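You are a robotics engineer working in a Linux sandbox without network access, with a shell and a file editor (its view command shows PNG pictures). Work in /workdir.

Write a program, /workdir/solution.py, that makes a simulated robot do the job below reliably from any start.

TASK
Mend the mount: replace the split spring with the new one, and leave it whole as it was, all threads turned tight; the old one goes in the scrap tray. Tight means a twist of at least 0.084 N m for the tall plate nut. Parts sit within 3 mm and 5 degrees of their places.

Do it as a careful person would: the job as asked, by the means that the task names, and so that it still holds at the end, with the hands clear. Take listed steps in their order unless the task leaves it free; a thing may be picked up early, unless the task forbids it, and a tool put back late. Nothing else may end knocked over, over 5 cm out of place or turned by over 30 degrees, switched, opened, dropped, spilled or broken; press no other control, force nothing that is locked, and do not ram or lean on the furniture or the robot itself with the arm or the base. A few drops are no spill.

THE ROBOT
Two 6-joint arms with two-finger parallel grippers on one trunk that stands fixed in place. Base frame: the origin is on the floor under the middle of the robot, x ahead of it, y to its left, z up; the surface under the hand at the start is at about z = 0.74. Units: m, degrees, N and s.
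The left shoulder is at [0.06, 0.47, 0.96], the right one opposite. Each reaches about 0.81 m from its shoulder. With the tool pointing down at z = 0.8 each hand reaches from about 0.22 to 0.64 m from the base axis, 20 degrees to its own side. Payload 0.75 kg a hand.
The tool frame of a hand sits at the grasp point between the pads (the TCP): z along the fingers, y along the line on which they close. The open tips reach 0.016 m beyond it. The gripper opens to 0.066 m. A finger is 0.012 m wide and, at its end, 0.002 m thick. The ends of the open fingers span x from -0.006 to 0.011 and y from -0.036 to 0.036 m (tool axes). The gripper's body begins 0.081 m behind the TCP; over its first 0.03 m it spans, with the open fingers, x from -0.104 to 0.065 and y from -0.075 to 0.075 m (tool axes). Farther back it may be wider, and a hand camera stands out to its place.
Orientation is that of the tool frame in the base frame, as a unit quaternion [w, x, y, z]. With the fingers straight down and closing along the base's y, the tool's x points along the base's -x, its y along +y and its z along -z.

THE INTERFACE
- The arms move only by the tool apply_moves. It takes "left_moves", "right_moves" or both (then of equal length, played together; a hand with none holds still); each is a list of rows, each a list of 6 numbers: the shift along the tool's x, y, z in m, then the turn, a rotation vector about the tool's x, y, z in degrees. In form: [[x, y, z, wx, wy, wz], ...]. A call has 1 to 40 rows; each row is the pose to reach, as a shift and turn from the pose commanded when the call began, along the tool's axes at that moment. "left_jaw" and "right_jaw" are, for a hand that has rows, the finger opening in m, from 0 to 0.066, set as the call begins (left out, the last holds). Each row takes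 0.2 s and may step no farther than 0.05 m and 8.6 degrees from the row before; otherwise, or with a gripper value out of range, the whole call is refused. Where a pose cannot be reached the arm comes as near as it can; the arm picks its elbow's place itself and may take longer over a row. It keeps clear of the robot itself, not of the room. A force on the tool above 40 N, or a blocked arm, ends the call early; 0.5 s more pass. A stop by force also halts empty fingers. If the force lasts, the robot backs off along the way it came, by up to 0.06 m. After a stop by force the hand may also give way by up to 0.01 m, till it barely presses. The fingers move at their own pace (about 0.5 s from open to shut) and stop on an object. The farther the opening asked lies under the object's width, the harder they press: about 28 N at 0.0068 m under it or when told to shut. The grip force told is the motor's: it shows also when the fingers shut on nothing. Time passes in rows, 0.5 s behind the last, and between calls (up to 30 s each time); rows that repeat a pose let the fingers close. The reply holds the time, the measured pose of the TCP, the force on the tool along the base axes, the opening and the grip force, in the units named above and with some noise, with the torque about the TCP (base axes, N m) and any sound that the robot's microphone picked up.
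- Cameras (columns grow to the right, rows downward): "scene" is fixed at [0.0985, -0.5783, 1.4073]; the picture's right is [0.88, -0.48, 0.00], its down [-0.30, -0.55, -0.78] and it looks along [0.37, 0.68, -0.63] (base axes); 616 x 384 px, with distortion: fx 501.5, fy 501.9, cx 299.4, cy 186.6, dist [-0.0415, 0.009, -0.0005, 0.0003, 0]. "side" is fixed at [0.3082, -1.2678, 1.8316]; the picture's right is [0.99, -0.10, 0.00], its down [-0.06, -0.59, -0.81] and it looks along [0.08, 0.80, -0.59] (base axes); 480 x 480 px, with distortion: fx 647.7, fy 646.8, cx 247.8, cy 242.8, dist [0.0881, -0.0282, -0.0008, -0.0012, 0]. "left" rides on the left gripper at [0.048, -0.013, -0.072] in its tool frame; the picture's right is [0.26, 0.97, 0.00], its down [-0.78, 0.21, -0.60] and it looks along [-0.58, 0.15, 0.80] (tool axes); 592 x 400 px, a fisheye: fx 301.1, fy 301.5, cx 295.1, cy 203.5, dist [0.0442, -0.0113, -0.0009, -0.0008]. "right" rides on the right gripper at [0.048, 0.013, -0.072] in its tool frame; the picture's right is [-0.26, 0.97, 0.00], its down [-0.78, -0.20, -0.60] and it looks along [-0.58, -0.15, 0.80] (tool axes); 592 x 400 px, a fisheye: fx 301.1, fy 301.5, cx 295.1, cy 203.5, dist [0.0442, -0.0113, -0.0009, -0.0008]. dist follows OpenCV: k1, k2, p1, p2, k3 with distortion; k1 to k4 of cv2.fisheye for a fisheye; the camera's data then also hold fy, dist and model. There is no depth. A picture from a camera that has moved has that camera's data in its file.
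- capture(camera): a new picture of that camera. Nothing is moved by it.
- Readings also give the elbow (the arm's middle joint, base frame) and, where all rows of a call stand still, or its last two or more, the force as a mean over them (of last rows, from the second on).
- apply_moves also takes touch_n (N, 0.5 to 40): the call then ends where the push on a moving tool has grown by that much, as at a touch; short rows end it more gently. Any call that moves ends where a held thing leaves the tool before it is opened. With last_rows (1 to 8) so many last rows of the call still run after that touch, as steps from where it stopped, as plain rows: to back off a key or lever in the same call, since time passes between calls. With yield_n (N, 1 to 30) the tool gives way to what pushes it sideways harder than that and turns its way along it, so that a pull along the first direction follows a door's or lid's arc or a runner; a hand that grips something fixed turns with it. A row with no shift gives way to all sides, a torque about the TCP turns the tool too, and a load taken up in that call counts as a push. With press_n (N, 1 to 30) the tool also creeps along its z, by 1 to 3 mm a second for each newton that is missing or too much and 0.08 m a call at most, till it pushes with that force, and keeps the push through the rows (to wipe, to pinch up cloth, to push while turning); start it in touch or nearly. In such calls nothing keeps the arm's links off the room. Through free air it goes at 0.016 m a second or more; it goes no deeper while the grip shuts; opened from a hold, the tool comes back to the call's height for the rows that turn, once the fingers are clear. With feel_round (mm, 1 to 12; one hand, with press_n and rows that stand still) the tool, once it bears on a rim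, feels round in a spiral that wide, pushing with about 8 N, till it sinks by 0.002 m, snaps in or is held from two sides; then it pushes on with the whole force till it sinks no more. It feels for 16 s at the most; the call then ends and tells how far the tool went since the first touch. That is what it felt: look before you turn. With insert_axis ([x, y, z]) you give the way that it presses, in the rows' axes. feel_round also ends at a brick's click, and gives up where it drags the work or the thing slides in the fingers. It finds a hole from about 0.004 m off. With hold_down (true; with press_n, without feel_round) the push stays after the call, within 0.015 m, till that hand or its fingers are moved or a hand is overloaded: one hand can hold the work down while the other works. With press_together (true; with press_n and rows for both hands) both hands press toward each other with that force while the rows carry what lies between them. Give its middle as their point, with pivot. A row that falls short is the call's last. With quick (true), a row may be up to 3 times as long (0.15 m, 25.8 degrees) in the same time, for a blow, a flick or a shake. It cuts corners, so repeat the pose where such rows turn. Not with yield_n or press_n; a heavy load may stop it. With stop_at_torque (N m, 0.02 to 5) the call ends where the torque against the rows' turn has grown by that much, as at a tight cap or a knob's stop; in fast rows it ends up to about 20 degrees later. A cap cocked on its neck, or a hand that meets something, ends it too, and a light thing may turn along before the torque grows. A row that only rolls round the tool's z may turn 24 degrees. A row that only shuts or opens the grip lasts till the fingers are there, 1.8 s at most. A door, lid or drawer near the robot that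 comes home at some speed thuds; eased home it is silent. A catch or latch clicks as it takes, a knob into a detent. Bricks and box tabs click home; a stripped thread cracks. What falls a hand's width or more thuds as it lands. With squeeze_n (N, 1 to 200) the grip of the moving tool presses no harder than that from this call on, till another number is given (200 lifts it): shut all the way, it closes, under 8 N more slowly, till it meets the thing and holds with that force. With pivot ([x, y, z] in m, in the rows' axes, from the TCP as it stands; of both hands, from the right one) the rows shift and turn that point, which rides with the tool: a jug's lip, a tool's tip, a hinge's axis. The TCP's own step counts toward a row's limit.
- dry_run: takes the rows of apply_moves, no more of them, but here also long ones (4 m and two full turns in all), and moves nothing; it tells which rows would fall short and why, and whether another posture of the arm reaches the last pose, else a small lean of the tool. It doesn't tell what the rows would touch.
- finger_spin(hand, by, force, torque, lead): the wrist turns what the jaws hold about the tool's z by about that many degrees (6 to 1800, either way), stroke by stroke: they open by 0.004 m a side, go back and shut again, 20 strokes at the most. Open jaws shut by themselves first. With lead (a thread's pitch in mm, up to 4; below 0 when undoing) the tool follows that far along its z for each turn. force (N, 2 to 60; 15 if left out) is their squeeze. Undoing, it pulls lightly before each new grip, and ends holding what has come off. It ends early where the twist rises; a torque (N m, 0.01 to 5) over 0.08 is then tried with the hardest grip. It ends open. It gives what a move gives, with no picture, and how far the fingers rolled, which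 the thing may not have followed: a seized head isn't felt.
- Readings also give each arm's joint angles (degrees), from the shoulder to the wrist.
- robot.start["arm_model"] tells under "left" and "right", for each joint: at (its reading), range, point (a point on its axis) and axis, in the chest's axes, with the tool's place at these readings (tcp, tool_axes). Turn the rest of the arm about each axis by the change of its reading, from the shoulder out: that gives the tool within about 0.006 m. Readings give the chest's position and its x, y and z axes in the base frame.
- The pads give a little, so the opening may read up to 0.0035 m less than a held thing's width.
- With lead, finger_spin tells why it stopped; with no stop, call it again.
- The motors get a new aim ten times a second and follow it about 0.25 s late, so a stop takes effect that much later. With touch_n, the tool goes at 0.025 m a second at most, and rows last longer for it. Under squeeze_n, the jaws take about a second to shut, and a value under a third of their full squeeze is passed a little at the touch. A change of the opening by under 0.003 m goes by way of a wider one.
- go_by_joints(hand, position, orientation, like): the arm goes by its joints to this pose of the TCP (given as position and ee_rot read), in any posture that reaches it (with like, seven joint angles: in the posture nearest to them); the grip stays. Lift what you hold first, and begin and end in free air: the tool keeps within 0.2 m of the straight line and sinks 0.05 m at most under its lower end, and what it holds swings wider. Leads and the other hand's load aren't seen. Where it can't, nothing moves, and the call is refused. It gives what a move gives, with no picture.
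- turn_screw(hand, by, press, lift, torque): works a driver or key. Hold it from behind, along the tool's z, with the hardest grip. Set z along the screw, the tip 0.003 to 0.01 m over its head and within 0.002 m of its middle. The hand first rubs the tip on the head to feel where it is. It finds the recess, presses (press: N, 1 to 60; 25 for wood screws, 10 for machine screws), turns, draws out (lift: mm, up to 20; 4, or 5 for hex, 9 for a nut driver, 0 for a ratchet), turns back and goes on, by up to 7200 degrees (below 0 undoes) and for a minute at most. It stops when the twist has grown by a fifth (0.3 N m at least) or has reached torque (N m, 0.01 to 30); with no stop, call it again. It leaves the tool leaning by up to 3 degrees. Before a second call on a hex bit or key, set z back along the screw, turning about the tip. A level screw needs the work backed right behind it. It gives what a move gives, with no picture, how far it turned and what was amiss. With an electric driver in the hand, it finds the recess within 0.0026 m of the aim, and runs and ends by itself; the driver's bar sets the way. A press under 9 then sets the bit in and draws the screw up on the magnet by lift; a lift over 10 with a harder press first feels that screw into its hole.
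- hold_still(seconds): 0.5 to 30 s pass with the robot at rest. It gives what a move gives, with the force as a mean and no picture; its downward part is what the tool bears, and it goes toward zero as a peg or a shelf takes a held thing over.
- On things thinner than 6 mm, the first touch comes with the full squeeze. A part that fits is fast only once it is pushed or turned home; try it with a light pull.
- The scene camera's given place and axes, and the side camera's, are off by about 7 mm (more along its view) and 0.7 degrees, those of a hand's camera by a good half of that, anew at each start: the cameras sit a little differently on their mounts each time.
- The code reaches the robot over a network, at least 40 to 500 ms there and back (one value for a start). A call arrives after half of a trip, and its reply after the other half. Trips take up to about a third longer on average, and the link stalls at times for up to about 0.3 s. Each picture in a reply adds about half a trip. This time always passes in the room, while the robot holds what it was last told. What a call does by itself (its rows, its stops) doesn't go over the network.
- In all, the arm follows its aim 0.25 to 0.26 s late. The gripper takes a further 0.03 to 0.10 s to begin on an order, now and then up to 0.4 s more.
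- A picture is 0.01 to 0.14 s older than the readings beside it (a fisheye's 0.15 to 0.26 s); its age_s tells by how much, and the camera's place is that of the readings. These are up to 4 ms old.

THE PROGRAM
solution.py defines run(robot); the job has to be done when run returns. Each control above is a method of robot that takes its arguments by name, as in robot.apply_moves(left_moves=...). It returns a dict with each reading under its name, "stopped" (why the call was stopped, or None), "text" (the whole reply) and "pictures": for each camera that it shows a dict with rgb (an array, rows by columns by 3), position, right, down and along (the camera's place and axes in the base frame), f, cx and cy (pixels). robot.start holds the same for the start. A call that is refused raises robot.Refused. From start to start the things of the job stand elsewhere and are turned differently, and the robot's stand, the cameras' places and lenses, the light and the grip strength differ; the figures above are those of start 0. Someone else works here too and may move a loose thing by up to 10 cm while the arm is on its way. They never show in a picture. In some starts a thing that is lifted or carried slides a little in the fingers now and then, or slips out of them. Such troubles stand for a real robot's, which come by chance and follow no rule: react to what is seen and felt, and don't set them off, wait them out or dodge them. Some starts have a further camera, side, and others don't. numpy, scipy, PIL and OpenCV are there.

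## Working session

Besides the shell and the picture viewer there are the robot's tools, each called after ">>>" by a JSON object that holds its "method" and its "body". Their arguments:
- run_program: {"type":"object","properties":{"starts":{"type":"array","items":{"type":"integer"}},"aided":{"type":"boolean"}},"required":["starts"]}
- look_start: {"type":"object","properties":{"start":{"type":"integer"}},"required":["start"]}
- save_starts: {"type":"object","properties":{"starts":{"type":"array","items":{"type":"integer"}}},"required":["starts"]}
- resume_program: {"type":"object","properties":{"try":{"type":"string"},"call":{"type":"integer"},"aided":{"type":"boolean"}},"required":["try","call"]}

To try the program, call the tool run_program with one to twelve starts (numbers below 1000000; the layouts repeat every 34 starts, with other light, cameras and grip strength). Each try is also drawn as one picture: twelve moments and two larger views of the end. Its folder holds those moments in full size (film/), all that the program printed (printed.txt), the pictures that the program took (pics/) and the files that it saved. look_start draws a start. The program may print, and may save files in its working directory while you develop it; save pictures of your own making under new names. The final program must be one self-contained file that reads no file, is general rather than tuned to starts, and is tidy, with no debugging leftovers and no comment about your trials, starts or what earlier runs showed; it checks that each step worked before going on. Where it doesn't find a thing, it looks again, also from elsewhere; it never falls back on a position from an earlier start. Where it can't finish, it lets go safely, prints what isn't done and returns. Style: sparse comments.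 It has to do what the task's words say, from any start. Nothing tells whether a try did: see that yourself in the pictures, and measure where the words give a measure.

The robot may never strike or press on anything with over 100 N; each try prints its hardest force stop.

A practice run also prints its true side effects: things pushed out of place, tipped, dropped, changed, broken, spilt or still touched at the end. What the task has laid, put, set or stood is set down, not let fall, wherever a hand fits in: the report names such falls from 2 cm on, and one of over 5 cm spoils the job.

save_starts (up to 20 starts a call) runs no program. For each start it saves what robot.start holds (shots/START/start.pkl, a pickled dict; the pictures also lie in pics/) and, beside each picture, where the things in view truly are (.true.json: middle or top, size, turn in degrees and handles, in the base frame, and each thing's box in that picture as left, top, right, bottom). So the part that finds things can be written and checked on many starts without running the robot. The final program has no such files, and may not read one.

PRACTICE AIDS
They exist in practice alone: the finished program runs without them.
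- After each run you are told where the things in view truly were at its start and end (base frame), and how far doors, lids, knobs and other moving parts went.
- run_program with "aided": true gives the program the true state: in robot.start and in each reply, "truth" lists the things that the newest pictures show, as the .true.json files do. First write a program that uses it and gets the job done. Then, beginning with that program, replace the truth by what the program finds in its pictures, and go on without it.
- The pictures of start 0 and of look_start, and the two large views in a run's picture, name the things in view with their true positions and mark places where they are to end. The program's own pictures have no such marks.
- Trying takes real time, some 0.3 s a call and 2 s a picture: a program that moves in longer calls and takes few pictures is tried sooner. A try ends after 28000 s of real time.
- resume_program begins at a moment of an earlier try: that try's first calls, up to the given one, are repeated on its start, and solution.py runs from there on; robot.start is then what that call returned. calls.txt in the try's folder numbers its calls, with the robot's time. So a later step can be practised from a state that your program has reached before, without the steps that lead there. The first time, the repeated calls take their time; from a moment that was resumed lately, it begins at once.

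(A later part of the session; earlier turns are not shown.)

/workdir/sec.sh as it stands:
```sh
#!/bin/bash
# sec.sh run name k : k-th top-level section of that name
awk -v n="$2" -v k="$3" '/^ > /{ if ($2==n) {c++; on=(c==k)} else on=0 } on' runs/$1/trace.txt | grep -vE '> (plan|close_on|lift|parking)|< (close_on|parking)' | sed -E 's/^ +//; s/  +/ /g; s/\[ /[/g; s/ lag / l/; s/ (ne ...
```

View /workdir/tmp/a.jpg

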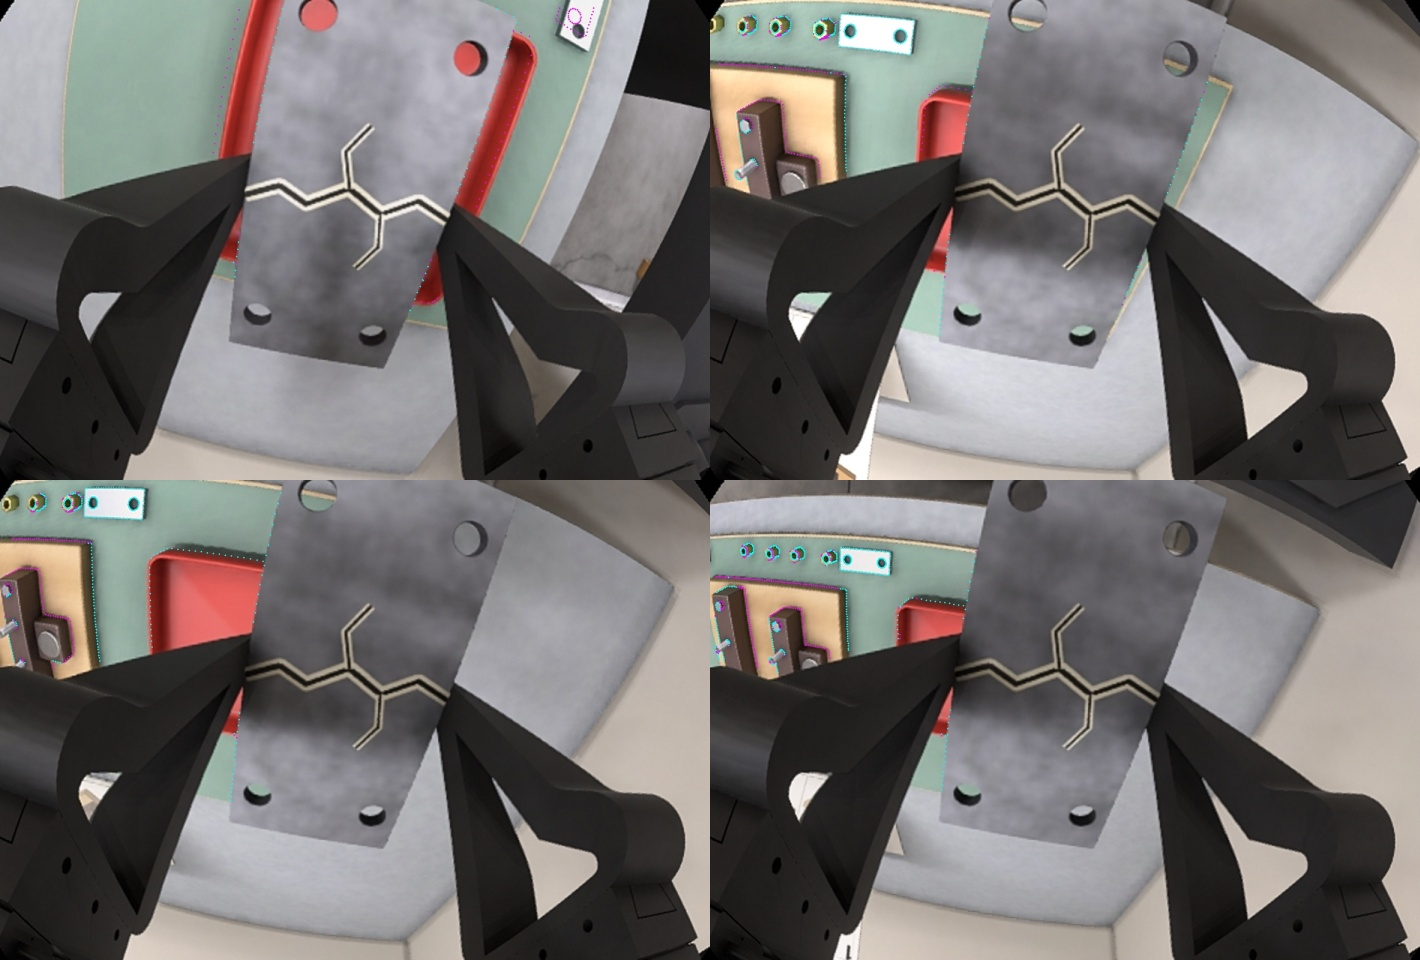

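```bash
cd /workdir; for s in 3 5; do echo == $s; ./sec.sh 013_start$s draw_near 1 170 | grep -vE 'plan|reach_for'; done; echo == 1;  ./sec.sh 013_start1 draw_near 1 170 | grep -vE 'plan|reach_for'; ./sec.sh 013_start1 slide_back 1 170
```

```text
== 3
> draw_near () t=12
> slide_mount (split spring[0. 0. 46.], [-30. -18. 0.]) t=12
> pick (split spring[0. 0. 46.], [-30. -18. 46.], [<<run_path>.Arm object at 0x7) t=12
#3 move l t[-191.4 246.2 249.1] y-177.2 q6 -45 l0.7 o66.0/0 Fz3 T0.00
#4 move r t[-1.2 -4.5 100.7] y90.3 q6 134 l0.5 o65.8/0 Fz1 T0.04
#5 LOOK corr [-0.3 -1.4 2.3 -0.2 0.4 0.6] mo232/275 sp71/81 
#6 move r t[0.2 -1.4 69. ] y89.9 q6 134 l0.1 o65.8/0 Fz3 T0.08
#7 LOOK corr [1.7 0.8 1. -0. 0. -0.3] mo193/231 sp67/75 
#8 move r t[0.4 -1.9 56.4] y89.8 q6 133 l-0.2 o65.8/0 Fz3 T0.04
#9 move r t[-0.8 -4. 42. ] y90.0 q6 132 l-0.1 o65.8/0 Fz3 T0.06
#10 jaws r t[0.5 -4.2 41.4] y89.9 q6 132 l-0.0 o57.2/26 Fz6 T0.26
< pick right
#11 move r t[-21.7 -26. 42.3] y88.5 q6 132 l-0.4 o57.2/26 Fz-12 T-0.09
#12 move r t[-23.8 -27.7 42.4] y88.7 q6 132 l-1.2 o57.2/26 Fz-14 T-0.44
#13 move r t[-26.6 -29.2 42.6] y89.4 q6 131 l-1.4 o57.2/26 Fz-14 T-0.50
#14 move r t[-29.1 -27.3 42.6] y90.4 q6 130 l-0.6 o57.2/26 Fz-10 T0.31
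#15 relax r t[-29. -27.4 42.6] y90.4 q6 130 l0.0 o57.2/26 Fz2 T0.40
#16 jaws r t[-29.4 -26.9 42.8] y90.5 q6 130 l0.2 o66.1/0 Fz0 T0.01
#17 move r t[-29.2 -28.2 70.8] y90.7 q6 131 l0.4 o66.1/0 Fz-5 T-0.06
> mount_moved ([30. 23. 0.], (left, right)) t=40
#18 LOOK corr [-0.8 0.4 -4. 0.2 -0.1 0.3] mo176/207 sp66/66 
== 5
> draw_near () t=12
> slide_mount (split spring[0. 0. 46.], [-27. -18. 0.]) t=12
> pick (split spring[0. 0. 46.], [-27. -18. 46.], [<<run_path>.Arm object at 0x7) t=12
#3 move l t[-174.8 245.3 252.3] y175.6 q6 -45 l0.1 o65.8/0 Fz2 T0.03
#4 move r t[-1.2 -4.1 101.2] y90.1 q6 135 l0.2 o66.0/0 Fz0 T0.03
#5 LOOK corr [1.5 -0.6 0.2 0.2 -0.3 -0.4] mo220/272 sp71/78 
#6 move r t[1.9 -2.2 69.3] y89.8 q6 134 l-0.3 o66.0/0 Fz4 T0.04
#7 LOOK corr [-0. -0.1 -0.3 0.1 0.1 0. ] mo172/205 sp64/69 
#8 move r t[-0.4 -2.5 56.8] y90.0 q6 133 l-0.1 o66.0/0 Fz2 T0.01
#9 move r t[0.3 -2.7 43.3] y90.2 q6 133 l0.3 o66.0/0 Fz3 T0.03
#10 jaws r t[-0.1 -2.7 42.9] y90.2 q6 133 l0.2 o56.9/33 Fz4 T0.08
< pick right
#11 move r t[-19.4 -22.8 43.6] y89.5 q6 132 l-0.0 o56.9/33 Fz-10 T-0.07
#12 move r t[-23. -25.5 43.5] y89.6 q6 132 l-0.1 o56.9/33 Fz-12 T-0.16
#13 move r t[-25.2 -27.1 44.1] y89.9 q6 132 l-0.0 o56.9/33 Fz-12 T-0.17
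#14 move r t[-27.1 -27.3 44.2] y90.0 q6 132 l0.3 o56.9/33 Fz-12 T0.11
#15 relax r t[-27.2 -27.4 44. ] y90.0 q6 132 l0.1 o56.9/33 Fz2 T0.23
#16 jaws r t[-27.4 -27.8 43.8] y90.0 q6 132 l0.1 o66.1/0 Fz-2 T-0.07
#17 move r t[-27. -28.4 71.5] y90.0 q6 133 l0.1 o66.1/0 Fz-6 T-0.05
> mount_moved ([27. 25. 0.], (left, right)) t=42
#18 LOOK corr [-0.4 -0.8 0.3 -0. 0. 0.7] mo170/201 sp62/64 
== 1
> draw_near () t=11
> slide_mount (split spring[0. 0. 46.], [-24. -15. 0.]) t=11
> pick (split spring[0. 0. 46.], [-24. -15. 46.], [<<run_path>.Arm object at 0x7) t=11
#3 move l t[-184.6 250.7 250.6] y177.9 q6 -45 l-0.2 o65.7/0 Fz4 T-0.02
#4 move r t[-0.3 -6. 100.5] y89.9 q6 137 l0.3 o66.3/0 Fz-0 T0.02
#5 LOOK corr [3.7 -3.4 2.3 0.6 0.2 0.1] mo211/250 sp64/76 
#6 move r t[1. -1.7 70.2] y90.1 q6 137 l0.5 o66.3/0 Fz3 T0.04
#7 LOOK corr [0.6 0.3 0.2 -0. 0.1 -0.3] mo189/223 sp66/73 
#8 move r t[-0.4 -1.3 56.1] y90.0 q6 137 l-0.0 o66.3/0 Fz3 T0.02
#9 trim r t[-0.3 -3.7 52.9] y90.0 q6 137 l0.3 o66.3/0 Fz2 T-0.04
#10 move r t[-0.4 -4. 44.9] y89.9 q6 137 l-0.2 o66.3/0 Fz3 T0.06
#11 jaws r t[0.1 -3.9 44.5] y89.9 q6 137 l-0.1 o57.0/32 Fz6 T0.04
< pick right
#12 move r t[-16.3 -19.8 45.4] y89.4 q6 137 l-0.0 o57.0/32 Fz-9 T0.14
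#13 move r t[-21.9 -24.4 45.3] y90.0 q6 136 l0.7 o57.0/32 Fz-14 T-0.07
#14 move r t[-25.9 -26.5 45.5] y90.2 q6 136 l1.0 o57.0/32 Fz-3 T-0.07
#15 move r t[-25.7 -26.2 45.4] y90.2 q6 136 l1.4 o57.0/32 Fz1 T0.31
#16 relax r t[-25.8 -26.4 45.6] y90.2 q6 136 l-0.0 o57.0/32 Fz-2 T-0.21
#17 jaws r t[-25.5 -25.8 47.5] y90.2 q6 136 l-0.0 o66.0/0 Fz0 T-0.04
#18 move r t[-25.1 -26.9 70.4] y90.4 q6 137 l0.2 o66.0/0 Fz-6 T-0.04
> mount_moved ([26. 22. 0.], (left, right)) t=39
#19 LOOK corr [-0.4 -0.3 -0.9 -0.1 0.1 0.4] mo180/205 sp63/65 
> slide_back () t=1387
> slide_mount (new spring[0. 1. 45.], [26.1 22.2 0. ]) t=1387
> pick (new spring[0. 1. 45.], [26. 23. 45.], [<<run_path>.Arm object at 0x7) t=1387
< plan (11.7, right, [-6. 0. 14.])
> reach_for (right, new spring[0. 1. 45.], [-6. 0. 14.]) t=1387
#756 move l t[-155. 273.5 249.8] y179.2 q6 -45 l0.3 o23.3/0 Fz1 T-0.01
#757 move r t[-2.5 -6.8 91.7] y90.1 q6 143 l-0.1 o65.7/0 Fz-0 T-0.03
#758 LOOK corr [4.6 -7.4 -0.2 -0.4 -0.1 -2. ] mo173/204 
#759 move r t[1.4 -2.2 68.3] y90.1 q6 140 l-0.0 o65.7/0 Fz2 T0.04
#760 LOOK corr [0.3 1.1 0.5 0. -0.1 -0.3] mo191/230 
#761 move r t[0.9 0.3 57.5] y89.8 q6 140 l-0.2 o65.7/0 Fz4 T0.02
#762 trim r t[-0.7 -4.1 54.3] y89.7 q6 141 l-0.1 o65.7/0 Fz2 T-0.05
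#763 trim r t[0.1 -3.2 54.4] y89.7 q6 141 l-0.1 o65.7/0 Fz3 T0.03
#764 move r t[0.9 -1.4 45. ] y89.9 q6 140 l-0.4 o65.7/0 Fz3 T0.02
< reach_for True
#765 jaws r t[0.5 -1.3 44.7] y89.9 q6 140 l-0.3 o57.1/32 Fz6 T0.01
< pick right
!!#766 apply_moves t=1408.1 stopped=stopped in row 8 (right hand): the force on the tool passed its limit at 40 N (the readings are from after the | 
#766 move r t[1. -0.9 43.9] y90.5 q6 140 l0.0 o57.1/32 Fz4 T0.07
#767 move r t[16.3 15.8 44.1] y90.1 q6 140 l-0.2 o57.1/32 Fz1 T-0.04
#768 move r t[23.3 23.8 44.7] y90.5 q6 140 l0.1 o57.1/32 Fz-2 T0.26
#769 relax r t[23.3 24. 44.7] y90.5 q6 139 l0.1 o57.1/32 Fz-4 T0.12
#770 jaws r t[23.5 24.3 46.2] y90.5 q6 139 l0.1 o66.2/0 Fz-5 T-0.02
#771 move r t[25.1 25.3 84.2] y90.8 q6 140 l0.4 o66.2/0 Fz-5 T-0.04
> mount_moved ([-23. -25. 0.], (left, right)) t=1418
#772 LOOK corr [0.2 1.2 -0.7 0.1 0. 0.9] mo219/267 
```

```bash
cd /workdir; ls runs/013_start3 | grep -v look_ ; cat runs/013_start3/printed.txt | cut -c1-300; grep -n '!!' runs/013_start3/trace.txt | cut -c1-260; grep -nE '^ > ' runs/013_start3/trace.txt | cut -c1-120; grep -nE 'relocate|mount_moved|survey|search' runs/013_start3/trace.txt | cut -c1-150
```

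```text
calls.txt
film
film.png
log.pkl
pics
printed.txt
solution.py
trace.txt
Stopped: row 1 steps farther than a row can; nothing moved. Not done: taking off a plate; scrapping the split spring; fitting the new spring; fitting a plate; fitting a plate; screwing on a nut; screwing on a nut; screwing on a nut; screwing on a nut; sliding the mount back.
n.py", line 1291, in _
    r = old(arm, commands, **k)
  File "solution.py", line 551, in send
    self.note(self.robot.apply_moves(**{self.side + '_moves': rows}, **options))
              ~~~~~~~~~~~~~~~~~~~~~~^^^^^^^^^^^^^^^^^^^^^^^^^^^^^^^^^^^^^^^^^^^
  File "solution.py", line 1272, in g
    r = f(**kw); s.n += 1; s.t = r.get('time_s', s.t)
           ~~~~~~~~~~~~^^
Refused: row 1 steps farther than a row can; nothing moved

353:   !!#279 apply_moves t=555.0 stopped= | left hand out of reach, approached as far as the arm can: row 5 (row 5: joint 2 at its end (1 is at the shoulder); short by 0.014 m and 0.0 degrees)
1: > get_bearings () t=0
6: > draw_near () t=12
31: > put_aside (nut[-20. -46.  58.]) t=40
97: > put_aside (nut[ 20. -46.  58.]) t=147
164: > put_aside (nut[-20.  46.  58.]) t=257
228: > put_aside (nut[20. 46. 59.]) t=369
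294: > put_aside (plate[ -0. -46.  52.]) t=479
325: > put_aside (plate[-0. 46. 52.]) t=513
367: > withdraw () t=586
29:   > mount_moved ([30. 23.  0.], (left, right)) t=40
365:   > search (plate[-120.  -50.    0.], (left, right)) t=570
```

View /workdir/runs/013_start3/film.png

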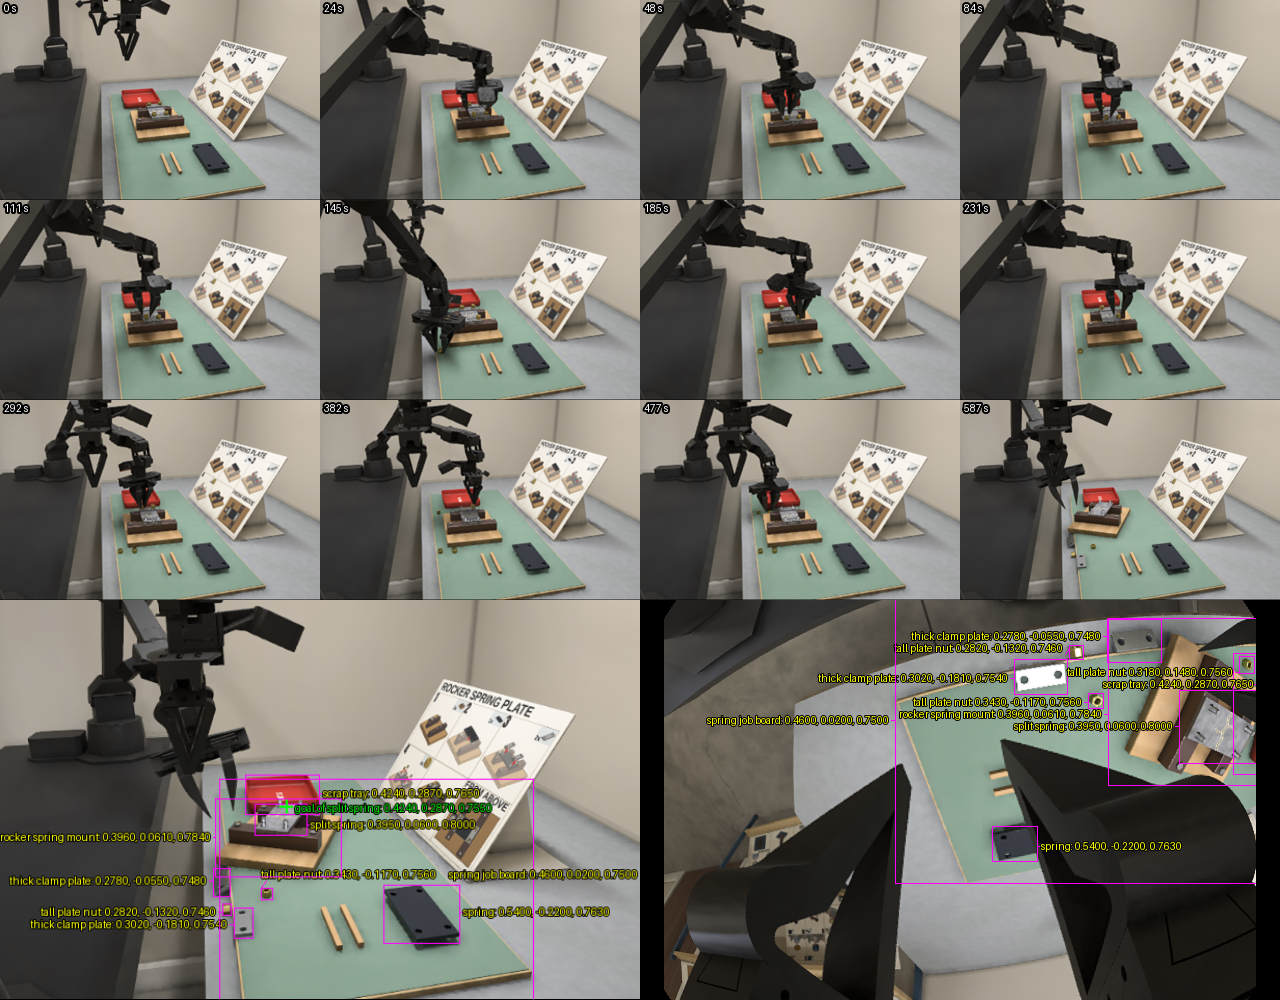

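```bash
cd /workdir; ./sec.sh 013_start3 put_aside 6 200;  ./sec.sh 013_start3 put_aside 5 200 | tail -14; ./sec.sh 013_start3 put_aside 1 200 | tail -14
```

```text
> put_aside (plate[-0. 46. 52.]) t=513
> pick (plate[-0. 46. 52.], [-57. -186. 0.], [<<run_path>.Arm object at 0x7) t=513
< plan (70.1, left, [-3. 0. 17.])
> reach_for (left, plate[-0. 46. 52.], [-3. 0. 17.]) t=513
#260 move r t[-108.4 -174.3 101.6] y-91.4 q6 -38 l-0.1 o34.0/0 Fz-5 T-0.01
#261 move r t[-150.5 -268.8 244.8] y-178.6 q6 45 l-0.0 o34.0/0 Fz-4 T0.02
#262 move l t[-6.9 46.6 88.8] y1.0 q6 138 l0.6 o65.7/0 Fz-0 T0.02
#263 LOOK corr [1.9 0.8 0.8 -1.2 1.6 -3.3] mo196/261 pl36/36 
#264 move l t[-2.4 46.5 75.9] y-0.6 q6 135 l-0.4 o34.0/0 Fz-2 T0.00
#265 LOOK corr [0.3 -1.9 -0.5 -0.2 0. -0.6] mo174/238 pl37/38 
#266 move l t[-2.6 46.6 66.6] y0.0 q6 134 l-0.3 o34.0/0 Fz3 T0.01
#267 move l t[-2.4 44.4 53.4] y0.0 q6 134 l0.1 o34.0/0 Fz4 T-0.04
#268 move l t[-2.6 45.2 51.2] y-0.2 q6 134 l-0.0 o34.1/0 Fz6 T0.00
#269 move l t[-2.7 45.1 51.3] y-0.2 q6 134 l-0.5 o33.1/0 Fz6 T-0.05
#270 move l t[-2.4 44.9 51. ] y-0.1 q6 134 l-0.5 o33.6/0 Fz13 T-0.12
< reach_for True
#271 jaws l t[-1.7 45.7 52.4] y0.5 q6 134 l0.0 o22.9/26 Fz11 T-0.04
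< pick left
#272 move l H[-1.6 46.3 53.2] y0.0 q6 134 l-0.5 o22.9/26 Fz-7 T-0.02
#273 move l H[-1.8 46.1 59.6] y0.1 q6 134 l-0.8 o22.9/26 Fz-9 T-0.04
#274 move l H[2.7 48.7 71.6] y1.2 q6 133 l-0.4 o22.9/26 Fz-6 T-0.01
#275 move l H[-1.3 45.1 80.9] y0.7 q6 133 l0.2 o22.9/26 Fz-5 T-0.02
#276 move l H[-2.2 45.6 100.5] y0.7 q6 133 l-0.1 o22.9/26 Fz-6 T0.02
> set_down (left, [-57. -186. 0.]) t=545
#277 move l H[-56.9 -189.8 102.8] y84.5 q6 27 l-0.1 o22.9/26 Fz1 T-0.03
#278 LOOK corr [0. -0. -0. 0. -0. -0.] NOMOUNT grip [0.8 -0.3 -0.3] G[2.7 16.3] H[-56.9 -189. 102.6]
!!#279 apply_moves t=555.0 stopped= | left hand out of reach, approached as far as the arm can: row 5 (row 5: joint 2 at its end (1 is at the shoulder); short by 0.014 m and 0.0 degrees)
#279 move l H[-57.2 -185.7 33.3] y85.3 q6 28 l0.5 o22.9/26 Fz-2 T-0.01
#280 LOOK corr [-0. 0. 0. -0. 0. 0.] NOMOUNT grip [-0.4 0.5 -0. ] G[2.3 16.9] H[-57. -186.3 33.1]
#281 move l H[-57.3 -186.5 12.8] y84.1 q6 29 l-0.3 o22.9/26 Fz1 T-0.01
#282 move l H[-62.4 -175.3 13.6] y85.1 q6 28 l-0.9 o22.9/26 Fz2 T-0.02
#283 move l H[-76.4 -149.1 12.5] y84.7 q6 29 l-1.3 o22.9/26 Fz2 T0.01
#284 move l H[-119.7 -50. 22.2] y85.5 q6 30 l-3.4 o22.9/26 Fz4 T-0.09
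#285 jaws l t[-120.6 -52.2 24.1] y85.4 q6 31 l-4.0 o33.8/0 Fz-1 T-0.08
#286 move l t[-116.7 -49.3 52.4] y86.7 q6 26 l0.0 o33.8/0 Fz-6 T0.06
#287 LOOK corr [0. 0. 0. 0. 0. 0.] mo4/164 pl18/71 NOMOUNT 
> identify (left, <<run_path>.View object at 0x7, plate[-120. -50. 0.], 130) t=570
< identify False
> search (plate[-120. -50. 0.], (left, right)) t=570
#288 move l t[-118.9 -44.2 107.6] y86.4 q6 27 l-0.8 o33.8/0 Fz-4 T0.03
< pick right
#248 move r H[-0.7 -47.6 58.9] y-2.0 q6 53 l-0.1 o23.3/26 Fz-6 T-0.01
#249 move r H[-0.2 -46.7 69.6] y-1.6 q6 52 l-0.1 o23.3/26 Fz-6 T0.02
#250 move r H[-1.1 -46.9 78.5] y-1.7 q6 52 l0.4 o23.3/26 Fz-7 T-0.01
#251 move r H[-1.1 -46.8 102.1] y-1.7 q6 52 l0.4 o23.3/26 Fz-6 T-0.01
> set_down (right, [-107. -176. 0.]) t=501
#252 move r H[-105. -169.7 109.1] y89.1 q6 -38 l-0.4 o23.3/26 Fz-2 T0.04
#253 LOOK corr [1.9 3.6 3.6 -0.1 0.4 -0.8] mo128/180 grip [0.8 1.8 0.6] G[4.8 17.7] H[-103.5 -166.9 110.9]
#254 move r H[-106.4 -178.1 13.5] y89.8 q6 -39 l-0.2 o23.3/26 Fz3 T-0.11
#255 LOOK corr [-1.7 0.5 -0.5 -0.4 -0.6 0.5] mo90/107 grip [-0.5 0.9 -0.7] G[4.3 18.5] H[-107.8 -177.2 12.1]
#256 move r H[-107.5 -176.8 0.3] y89.4 q6 -38 l0.1 o23.2/26 Fz10 T0.10
#257 jaws r t[-107.2 -172.2 2.6] y-92.2 q6 -38 l-0.2 o34.0/0 Fz0 T0.04
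#258 move r t[-107.7 -170.8 33.9] y-91.8 q6 -38 l-0.2 o34.0/0 Fz-7 T-0.09
#259 LOOK corr [-0.6 -3.6 -0.9 0.2 0.7 0.3] mo122/155 pl86/112 
< unscrew right
#62 move r H[-20.5 -46.9 79.7] y-139.6 q6 -166 l0.2 o11.8/26 Fz-4 T-0.03
#63 move r H[-17.1 -45.3 90.3] y-139.7 q6 -166 l-0.0 o11.8/26 Fz-5 T0.00
#64 move r H[-19.9 -44.4 100. ] y-139.5 q6 -166 l-0.2 o11.8/26 Fz-5 T0.04
> set_down (right, [-107. -136. 0.]) t=130
#65 move r H[-105.2 -134.1 104.1] y59.9 q6 -2 l0.5 o11.8/26 Fz-3 T0.01
#66 LOOK corr [-0. -0. 0. -0. 0. -0.] mo15/19 NOMOUNT grip [0.5 -0. -0. ] G[0.8 19.1] H[-105.5 -134.6 104.1]
#67 move r H[-107.6 -137.1 12.2] y59.1 q6 -1 l0.2 o11.8/26 Fz3 T0.06
#68 LOOK corr [0. -0. 0. -0. -0. -0.] NOMOUNT grip [-0. -0.1 -0. ] G[0.7 19. ] H[-107.8 -136.9 12.3]
#69 move r H[-107.6 -136.4 -0.2] y59.7 q6 -2 l0.1 o11.8/26 Fz5 T0.01
#70 move r H[-106.5 -135.2 -0.2] y59.5 q6 -1 l0.5 o11.8/26 Fz15 T0.00
#71 jaws r t[-106.2 -134.8 2.7] y-120.5 q6 -1 l0.5 o23.2/0 Fz-1 T-0.03
#72 move r t[-105.5 -133.9 30.5] y-120.6 q6 -1 l0.1 o23.2/0 Fz-6 T0.06
#73 LOOK corr [-3.6 3. 0.5 0.2 0.8 -2.3] mo17/49 nu67/74 NOMOUNT 
```

```bash
cd /workdir; grep -n '!!' runs/013_start31/trace.txt | cut -c1-260; grep -nE 'slide_mount|set_down|mount_moved' runs/013_start{31,33,25,13,6}/trace.txt | cut -c1-140 | sed 's/runs.013_//; s/trace.txt//; s/  */ /g'
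```

```text
407:   !!#305 apply_moves t=605.0 stopped= | left hand out of reach, approached as far as the arm can: row 5 (row 5: joint 2 at its end (1 is at the shoulder); short by 0.007 m and 0.0 degrees)
410:   !!#307 apply_moves t=608.2 stopped= | left hand out of reach, approached as far as the arm can: row 10 (row 10: joint 2 at its end (1 is at the shoulder); short by 0.004 m and 0.0 degrees)
415:   !!#311 apply_moves t=617.6 stopped= | left hand out of reach, approached as far as the arm can: row 8 (row 8: the arm would meet the robot's body; short by 0.008 m and 1.0 degrees)
417:   !!#313 apply_moves t=620.4 stopped= | left hand out of reach, approached as far as the arm can: row 2 (row 2: the arm would meet the robot's body; short by 0.008 m and 0.0 degrees)
419:   !!#315 apply_moves t=626.2 stopped= | left hand out of reach, approached as far as the arm can: row 5 (row 5: the arm would meet the robot's body; short by 0.006 m and 1.0 degrees)
421:   !!#317 apply_moves t=630.7 stopped= | left hand out of reach, approached as far as the arm can: row 7 (row 7: the arm would meet the robot's body; short by 0.005 m and 1.0 degrees)
start31/:7: > slide_mount (split spring[ 0. 0. 46.], [-24. 27. 0.]) t=10
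start31/:27: > mount_moved ([ 22. -24. 0.], (left, right)) t=34
start31/:81: > set_down (left, [-113. 27. 0.]) t=121
start31/:143: > set_down (left, [-113. -13. 0.]) t=228
start31/:208: > set_down (left, [-114. -53. 0.]) t=336
start31/:278: > set_down (left, [-111. 137. 0.]) t=451
start31/:310: > set_down (left, [-111. 187. 0.]) t=489
start31/:340: > set_down (left, [-115. -153. 0.]) t=523
start31/:404: > set_down (left, [ -96. -253. 0.]) t=596
start31/:440: self.set_down(arm, self.parking(arm.held, arm.tool[:2, 3]))
start31/:448: File "solution.py", line 977, in set_down
start33/:57: > set_down (left, [-115. 30. 0.]) t=105
start33/:117: > set_down (left, [-115. 0. 0.]) t=216
start33/:181: > set_down (left, [-115. 70. 0.]) t=333
start33/:258: > set_down (left, [-115. -40. 0.]) t=463
start33/:289: > set_down (left, [-135. 140. 0.]) t=505
start33/:320: > set_down (left, [-135. 210. 0.]) t=542
start33/:385: > set_down (left, [-115. -190. 0.]) t=612
start25/:92: > set_down (left, [-115. 30. 0.]) t=136
start25/:151: > set_down (left, [-115. -10. 0.]) t=238
start25/:216: > set_down (left, [-115. 70. 0.]) t=347
start25/:283: > set_down (left, [-115. -50. 0.]) t=458
start25/:316: > set_down (left, [-135. 140. 0.]) t=498
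start25/:348: > set_down (left, [-135. 220. 0.]) t=533
start25/:413: > set_down (left, [-115. -190. 0.]) t=598
start13/:7: > slide_mount (split spring[ 0. 0. 46.], [-21. 21. 0.]) t=8
start13/:26: > mount_moved ([ 19. -18. 0.], (left, right)) t=31
start13/:80: > set_down (left, [-116. 33. 0.]) t=124
start13/:155: > set_down (left, [-116. -7. 0.]) t=250
start13/:219: > set_down (left, [-115. 63. 0.]) t=366
start13/:278: > set_down (left, [-115. 103. 0.]) t=476
start13/:309: > set_down (left, [-114. 153. 0.]) t=515
start13/:341: > set_down (left, [-113. 223. 0.]) t=553
start13/:424: > set_down (left, [ -98. -187. 0.]) t=637
start6/:7: > slide_mount (split spring[ 0. 0. 46.], [-21. -18. 0.]) t=10
start6/:28: > mount_moved ([16. 18. 0.], (left, right)) t=35
start6/:84: > set_down (right, [-119. -34. 0.]) t=130
start6/:157: > set_down (right, [-119. 6. 0.]) t=255
start6/:223: > set_down (left, [-120. 46. 0.]) t=385
start6/:282: > set_down (left, [-120. 86. 0.]) t=500
start6/:316: > set_down (right, [-117. -144. 0.]) t=546
start6/:351: > set_down (left, [-121. 136. 0.]) t=595
start6/:417: > set_down (left, [ -96. -243. 0.]) t=674
```

View /workdir/runs/013_start31/film.png

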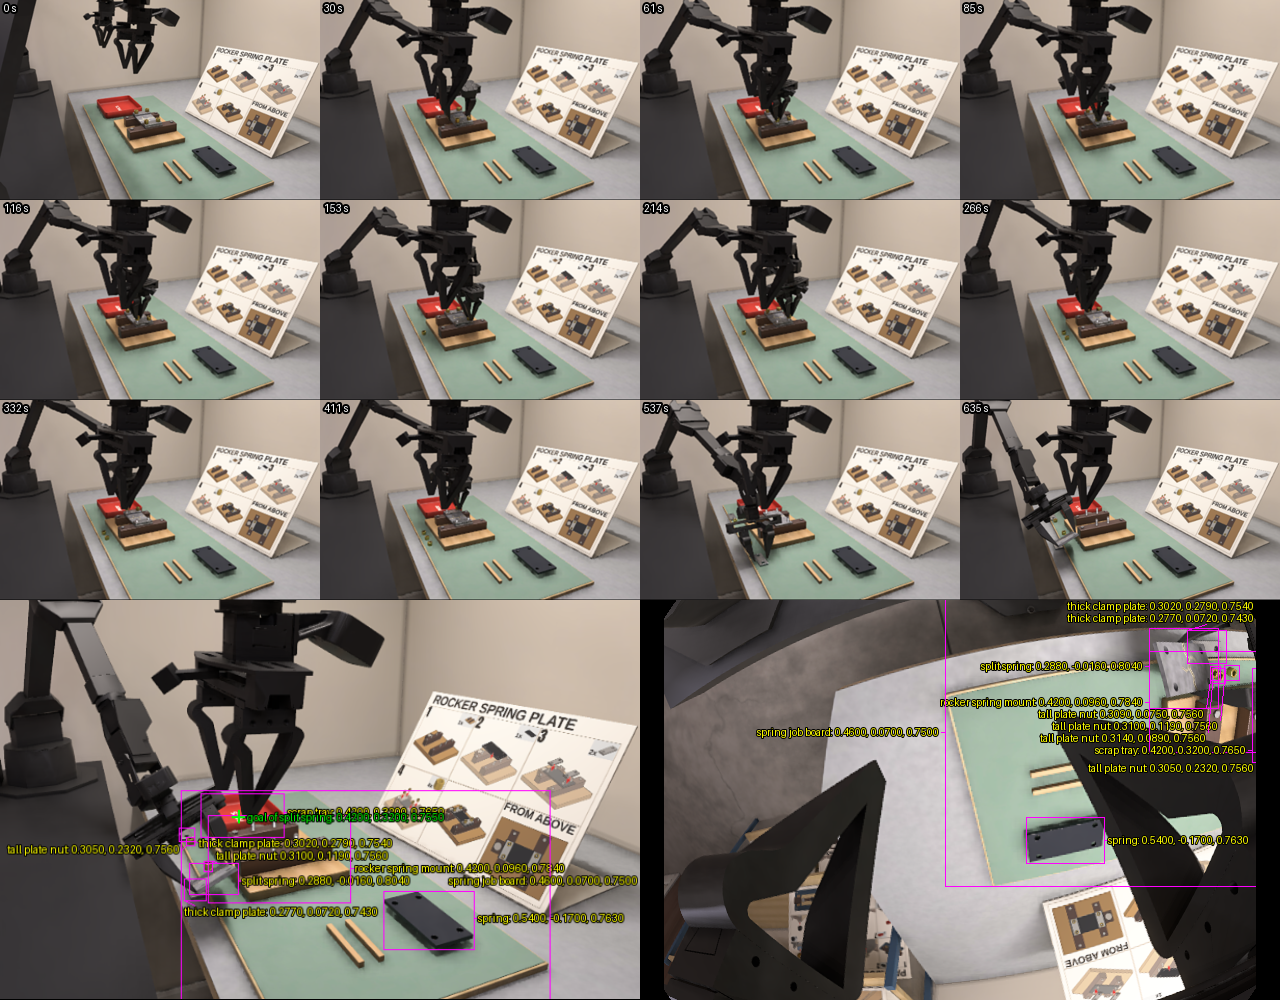

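```bash
cd /workdir; cat runs/013_start19/printed.txt | cut -c1-200; grep -nE '^ > |search|identify|!!' runs/013_start19/trace.txt | cut -c1-150 | sed -E 's/<<run_path>[^,]*,//; s/  +/ /g'; echo;  cat runs/013_start20/printed.txt | cut -c1-200; grep -nE '^ > |search|identify|!!' runs/013_start20/trace.txt | cut -c1-150 | sed -E 's/<<run_path>[^,]*,//; s/  +/ /g'
```

```text
the plate slipped out of the fingers
done 703 1693.9
1: > get_bearings () t=0
6: > draw_near () t=12
7: > put_aside (nut[-20. -46. 58.]) t=12
71: > put_aside (nut[ 20. -46. 58.]) t=132
140: > put_aside (nut[-20. 46. 58.]) t=255
200: > put_aside (nut[20. 46. 58.]) t=376
260: > put_aside (plate[ -0. -48. 52.]) t=496
292: > put_aside (plate[ 1. 46. 52.]) t=536
325: > scrap (split spring[ 0. -1. 46.]) t=584
359: > put_on (new spring[ 97. -244. 9.], [ 0. 0. 46.]) t=622
407: > put_on (plate[-114. -147. -0.], [ 0. -46. 52.]) t=678
454: > put_on (plate[-136. 140. -0.], [ 0. 46. 52.]) t=734
473: !!#361 apply_moves t=756.4 stopped=stopped in row 2 (left hand): the held thing left the tool; the commanded pose is now the measured one | 
475: > search (plate[-135. 139. 0.], (left, right)) t=756
479: > identify (left, plate[-135. 139. 0.], 140) t=763
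480: < identify False
483: > identify (left, plate[-136. 140. -0.], 200) t=778
484: < identify False
487: > identify (left, plate[-136. 138. -0.], 200) t=801
488: < identify False
491: > identify (left, plate[-136. 138. -0.], 250) t=824
492: < identify False
495: > identify (left, plate[-137. 138. -0.], 450) t=857
496: < identify False
499: > identify (left, plate[-136. 138. -0.], 450) t=890
500: < identify True
501: > put_on (plate[ -6. -45. 58.], [ 0. 46. 52.]) t=890
509: > identify (left, plate[ -6. -45. 58.], 130) t=928
510: < identify False
511: > search (plate[ -6. -45. 58.], (left, right)) t=928
515: > identify (right, plate[ -5. -45. 58.], 140) t=947
516: < identify True
524: > identify (left, plate[ -5. -45. 58.], 130) t=968
525: < identify False
526: > search (plate[ -5. -45. 58.], (left, right)) t=968
530: > identify (right, plate[ -5. -45. 58.], 140) t=988
531: < identify True
554: > identify (left, plate[ -1. -45. 58.], 130) t=1026
555: < identify False
556: > search (plate[ -1. -45. 58.], (left, right)) t=1026
560: > identify (right, plate[ -5. -45. 58.], 140) t=1046
561: < identify True
585: > identify (left, plate[ -1. -45. 58.], 130) t=1084
586: < identify False
587: > search (plate[ -1. -45. 58.], (left, right)) t=1084
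591: > identify (right, plate[ -4. -45. 58.], 140) t=1105
592: < identify True
641: > screw_on (nut[-112. -33. -0.], (-20.0, -46.0)) t=1180
720: > screw_on (nut[-110. -74. -0.], (20.0, -46.0)) t=1306
806: > screw_on (nut[-113. 32. -0.], (-20.0, 46.0)) t=1438
890: > screw_on (nut[-109. 71. -0.], (20.0, 46.0)) t=1569
967: > slide_back () t=1691
968: > withdraw () t=1691

the plate slipped out of the fingers
Stopped: a nut did not seat. Not done: screwing on a nut; screwing on a nut; screwing on a nut; screwing on a nut; sliding the mount back.
done 525 1082.1
1: > get_bearings () t=0
6: > draw_near () t=12
7: > put_aside (nut[-20. -46. 58.]) t=12
67: > put_aside (nut[ 20. -46. 58.]) t=118
129: > put_aside (nut[-20. 46. 58.]) t=228
190: > put_aside (nut[20. 46. 58.]) t=341
252: > put_aside (plate[ 1. -46. 52.]) t=450
284: > put_aside (plate[ 0. 46. 52.]) t=490
314: > scrap (split spring[ 0. 0. 46.]) t=525
348: > put_on (new spring[ 96. -243. 9.], [ 0. 0. 46.]) t=560
358: > identify (right, new spring[ 96. -243. 9.], 130) t=573
359: < identify True
366: > identify (right, new spring[ 109. -221. 9.], 130) t=582
367: < identify False
368: > search (new spring[ 109. -221. 9.], (left, right)) t=582
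371: > identify (right, new spring[ 109. -221. 9.], 140) t=592
372: < identify True
415: > put_on (plate[-138. 141. -0.], [ 0. -46. 52.]) t=643
435: !!#321 apply_moves t=666.3 stopped=stopped in row 2 (left hand): the held thing left the tool; the commanded pose is now the measured one | 
437: > search (plate[-140. 142. 0.], (left, right)) t=666
441: > identify (left, plate[-142. 141. -0.], 140) t=672
442: < identify False
445: > identify (left, plate[-142. 142. -0.], 200) t=690
446: < identify False
449: > identify (left, plate[-142. 141. -0.], 200) t=714
450: < identify True
451: > put_on (plate[-137. 207. 4.], [ 0. -46. 52.]) t=714
518: > put_on (plate[-136. 210. -0.], [ 0. 46. 52.]) t=798
527: > identify (left, plate[-136. 210. -0.], 130) t=804
528: < identify False
529: > search (plate[-136. 210. -0.], (left, right)) t=804
532: > identify (left, plate[-136. 210. -0.], 140) t=819
533: < identify False
536: > identify (left, plate[-136. 210. -0.], 200) t=830
537: < identify False
540: > identify (left, plate[-136. 210. -0.], 200) t=845
541: < identify True
554: !!#394 apply_moves t=872.2 stopped=stopped in row 1 (left hand): the force on the tool passed its limit at 40 N (the readings are from after t
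582: > screw_on (nut[-113. 32. -0.], (-20.0, -46.0)) t=902
723: !!#522 apply_moves t=1076.0 stopped=stopped in row 2 (left hand): the held thing left the tool; the commanded pose is now the measured one | 
726: > withdraw () t=1076
```

```bash
cd /workdir; cl() { sed -E 's/^ +//; s/  +/ /g; s/\[ /[/g; s/ lag / l/; s/<<run_path>[^,]*,//' | cut -c1-170; }; sed -n '292,324p;454,480p' runs/013_start19/trace.txt | cl | grep -v plan; echo ======;  sed -n '348,380p;415,440p' runs/013_start20/trace.txt | cl | grep -v plan
```

```text
> put_aside (plate[1. 46. 52.]) t=536
> pick (plate[1. 46. 52.], [-125. 130. 0.], [<<run_path>.Arm object at 0x7) t=536
> reach_for (left, plate[1. 46. 52.], [-3. 0. 17.]) t=536
#236 move r t[-115.5 -147.1 103. ] y-90.3 q6 -30 l-0.4 o33.9/0 Fz-6 T0.06
#237 move r t[-132. -293.5 249. ] y-179.0 q6 44 l0.4 o33.9/0 Fz-1 T0.03
#238 move l t[-3.2 51.7 89.9] y0.0 q6 130 l-0.2 o66.0/0 Fz-0 T0.00
#239 LOOK corr [0.1 -0.5 -1.3 -0.1 -0.2 -0.5] mo210/307 pl30/30 
#240 move l t[-2.4 43.8 77.7] y0.3 q6 128 l-0.1 o33.9/0 Fz3 T0.04
#241 LOOK corr [-0.4 -0.1 -0.4 0.1 -0.1 -0. ] mo182/281 pl31/31 
#242 move l t[-3.6 45.4 66.6] y0.2 q6 129 l0.1 o33.9/0 Fz3 T-0.04
#243 move l t[-3. 46.3 53.1] y0.4 q6 129 l-0.0 o33.9/0 Fz4 T0.01
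#244 move l t[-2.8 45.9 51.7] y0.2 q6 129 l0.2 o33.4/0 Fz6 T0.03
#245 move l t[-2.4 45.5 51.6] y-0.1 q6 129 l-0.4 o32.8/0 Fz12 T-0.04
< reach_for True
#246 jaws l t[-1.9 44.6 51.9] y0.1 q6 129 l-0.1 o23.0/33 Fz9 T0.02
< pick left
> lift (left) t=562
#247 move l H[-0.2 45. 53.4] y0.1 q6 129 l0.0 o23.0/33 Fz-6 T-0.03
#248 move l H[0.1 44.7 65.3] y-0.0 q6 129 l-0.1 o23.0/33 Fz-3 T0.02
#249 move l H[-0.2 44.8 73.6] y0.1 q6 129 l-0.2 o23.0/33 Fz-6 T-0.05
#250 move l H[-0.5 44.8 83.3] y0.1 q6 129 l0.1 o23.0/33 Fz-6 T-0.02
#251 move l H[-0.7 44.9 102.5] y-0.0 q6 129 l-0.1 o23.0/33 Fz-6 T0.02
> set_down (left, [-135. 140. 0.]) t=569
#252 move l H[-134.1 135.9 107.5] y90.0 q6 32 l-0.1 o23.0/33 Fz-2 T0.03
#253 LOOK corr [2.2 1.3 2.5 0.4 0.4 0.2] mo165/222 grip [1.1 -0.3 0.4] G[3.3 15.8] H[-132.2 138.5 110.3]
#254 move l H[-135.3 141.8 12.9] y90.2 q6 31 l0.1 o23.0/33 Fz3 T0.09
#255 LOOK corr [-0. 0. 0. 0. -0. 0.] mo51/68 NOMOUNT grip [-0.3 0.3 0. ] G[3. 16.] H[-135.2 141.5 12.7]
#256 move l H[-134.8 140.2 2.9] y89.8 q6 31 l0.4 o23.0/33 Fz15 T-0.07
#257 jaws l t[-133.9 137.4 3.3] y90.1 q6 31 l0.5 o34.1/0 Fz0 T-0.09
#258 move l t[-135. 135.5 32.2] y89.8 q6 32 l-0.4 o34.1/0 Fz-6 T-0.03
#259 LOOK corr [-0.5 1.1 -2.2 -0.4 -0.3 0. ] mo127/156 pl112/112 
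> put_on (plate[-136. 140. -0.], [0. 46. 52.]) t=734
> fetch (plate[-136. 140. -0.], [0. 46. 52.]) t=734
> pick (plate[-136. 140. -0.], [0. 46. 52.]) t=734
> reach_for (left, plate[-136. 140. -0.], [-3. 0. 17.]) t=734
#350 move r t[2.6 -48.6 102.6] y-179.6 q6 55 l-0.3 o34.0/0 Fz-5 T0.00
#351 move r t[-136.7 -288.6 247.4] y-178.4 q6 45 l-0.7 o34.0/0 Fz2 T-0.02
#352 move l t[-137.3 140. 94.7] y91.1 q6 31 l0.0 o66.0/0 Fz1 T0.05
#353 LOOK corr [-1.4 -0.2 2. 0.7 -0.3 0.1] mo200/295 pl111/112 
#354 move l t[-134.4 134.7 26.2] y90.1 q6 33 l-0.2 o34.1/0 Fz4 T-0.02
#355 LOOK corr [1.5 1. -1.2 -0.2 0.3 -0.2] mo118/137 pl111/112 
#356 move l t[-135.2 138.4 13.4] y89.7 q6 32 l-0.4 o34.1/0 Fz4 T0.03
#357 move l t[-136.5 139.1 0.6] y89.7 q6 32 l-0.1 o34.1/0 Fz4 T-0.06
#358 move l t[-136.1 138.1 0.2] y90.2 q6 31 l0.3 o34.2/0 Fz18 T0.20
< reach_for True
#359 jaws l t[-136.6 136.3 0.4] y89.7 q6 32 l0.1 o23.0/33 Fz15 T0.10
< pick left
> lift (left) t=754
!!#361 apply_moves t=756.4 stopped=stopped in row 2 (left hand): the held thing left the tool; the commanded pose is now the measured one | 
#361 move l t[-133.7 134. 13.1] y89.8 q6 31 l0.0 o0.0/24 Fz4 T0.04
> search (plate[-135. 139. 0.], (left, right)) t=756
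#362 move l t[-133.8 131.3 105.2] y89.7 q6 32 l0.2 o0.0/25 Fz-6 T-0.03
#363 move l t[-189.6 141. 153.7] y-179.9 q6 -65 l-0.3 o66.2/0 Fz-5 T-0.03
#364 LOOK corr [0. 0. 0. 0. 0. 0.] mo92/249 NOMOUNT 
> identify (left,  plate[-135. 139. 0.], 140) t=763
< identify False
======
> put_on (new spring[96. -243. 9.], [0. 0. 46.]) t=560
> fetch (new spring[96. -243. 9.], [0. 0. 46.]) t=560
> pick (new spring[96. -243. 9.], [0. 0. 46.]) t=560
> reach_for (right, new spring[96. -243. 9.], [-9. 0. 12.]) t=560
#271 move l t[-25.2 246.1 102.7] y90.5 q6 59 l-0.3 o66.1/0 Fz-7 T0.00
#272 move l t[-134. 203.9 244.3] y176.1 q6 -45 l-0.5 o66.1/0 Fz-5 T0.00
#273 move r t[91.2 -247.4 92.9] y90.9 q6 107 l0.2 o66.1/0 Fz2 T0.12
#274 LOOK corr [0. 0. 0. 0. 0. 0.] mo0/31 ne0/147 NOMOUNT 
> identify (right,  new spring[96. -243. 9.], 130) t=573
< identify True
< reach_for False
> reach_for (right, new spring[109. -221. 9.], [-9. 0. 12.]) t=573
#275 move r t[108.8 -223.9 102.6] y88.0 q6 113 l0.4 o66.1/0 Fz1 T-0.06
#276 LOOK corr [0. 0. 0. 0. 0. 0.] mo44/45 ne0/120 NOMOUNT 
> identify (right,  new spring[109. -221. 9.], 130) t=582
< identify False
> search (new spring[109. -221. 9.], (left, right)) t=582
#277 move r t[-20.4 -219.1 156.8] y179.6 q6 47 l-0.3 o66.1/0 Fz-2 T-0.06
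#278 LOOK corr [0. 0. 0. 0. 0. 0.] mo57/183 NOMOUNT 
> identify (right,  new spring[109. -221. 9.], 140) t=592
< identify True
< reach_for False
> reach_for (right, new spring[102. -237. 9.], [-9. 0. 12.]) t=592
#279 move r t[101.9 -241.1 99.9] y88.2 q6 110 l0.1 o66.1/0 Fz2 T0.12
#280 LOOK corr [-6.7 -17.1 -3.2 -1.7 -0.7 2.5] mo23/25 ne92/131 NOMOUNT 
#281 move r t[99.8 -242.2 30.1] y91.2 q6 105 l-0.2 o66.1/0 Fz2 T0.14
#282 LOOK corr [0.6 1.2 -0.1 -1.1 0. -0. ] ne118/125 NOMOUNT 
> put_on (plate[-138. 141. -0.], [0. -46. 52.]) t=643
> fetch (plate[-138. 141. -0.], [0. -46. 52.]) t=643
> pick (plate[-138. 141. -0.], [0. -46. 52.]) t=643
> reach_for (left, plate[-138. 141. -0.], [-3. 0. 17.]) t=643
#309 move r t[-3.1 -0.9 104. ] y90.6 q6 143 l0.3 o66.0/0 Fz-4 T-0.06
#310 move r t[-130.7 -335.6 246.2] y-175.6 q6 45 l0.1 o66.0/0 Fz0 T0.01
#311 move l t[-137.1 136.8 99.5] y91.5 q6 30 l0.2 o66.1/0 Fz4 T0.05
#312 LOOK corr [1.3 1.4 1.3 0.7 -0.3 -0.1] mo218/303 pl89/112 
#313 move l t[-138.6 138.7 24.8] y90.0 q6 32 l-0.1 o34.2/0 Fz4 T-0.08
#314 LOOK corr [0.2 0.3 -0.7 -0. 0.1 -0.2] mo107/120 pl89/112 
#315 move l t[-138.1 138.7 13.3] y90.1 q6 31 l-0.9 o34.2/0 Fz4 T-0.08
#316 move l t[-137.6 138.2 1.3] y90.6 q6 30 l-0.3 o34.2/0 Fz4 T0.09
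#317 move l t[-138.4 137.5 0.5] y90.4 q6 30 l0.5 o34.1/0 Fz11 T0.16
< reach_for True
#318 jaws l t[-140.5 137. 0.2] y89.8 q6 31 l0.1 o23.3/20 Fz16 T-0.04
< pick left
> lift (left) t=663
#319 move l H[-139.7 143.3 8.6] y90.3 q6 31 l0.0 o23.3/21 Fz-7 T0.05
!!#321 apply_moves t=666.3 stopped=stopped in row 2 (left hand): the held thing left the tool; the commanded pose is now the measured one | 
#321 move l t[-139.7 135.8 23.3] y89.8 q6 31 l0.0 o0.0/16 Fz4 T-0.07
> search (plate[-140. 142. 0.], (left, right)) t=666
#322 move l t[-139.4 135.5 104.4] y89.9 q6 31 l0.3 o0.0/16 Fz-6 T-0.06
#323 move l t[-190. 141.3 155.7] y179.9 q6 -67 l0.2 o66.0/0 Fz-4 T0.02
#324 LOOK corr [-0.3 -1.4 2. 0.4 -0.5 0.2] mo173/292 
```

```bash
cd /workdir; cat > mont.py <<'E'
import cv2, numpy as np, sys
# mont.py scale cols run:n run:n ...
k=float(sys.argv[1]); cols=int(sys.argv[2]); ims=[]
for a in sys.argv[3:]:
    r,n=a.split(':'); r=r if '_' in r else r
    im=cv2.resize(cv2.imread(f'runs/{r}/look_{int(n):04d}.jpg'),None,fx=k,fy=k,interpolation=cv2.INTER_AREA)
    cv2.putText(im,a,(30,im.shape[0]-10),0,.5,(0,255,255),1); ims.append(im)
while len(ims)%cols: ims.append(0*ims[0])
cv2.imwrite('tmp/a.jpg',np.vstack([np.hstack(ims[i:i+cols]) for i in range(0,len(ims),cols)]))
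E
python mont.py .6 2 013_start19:364 013_start20:324 013_start20:274 013_start20:278
```

```text
(no output)
```

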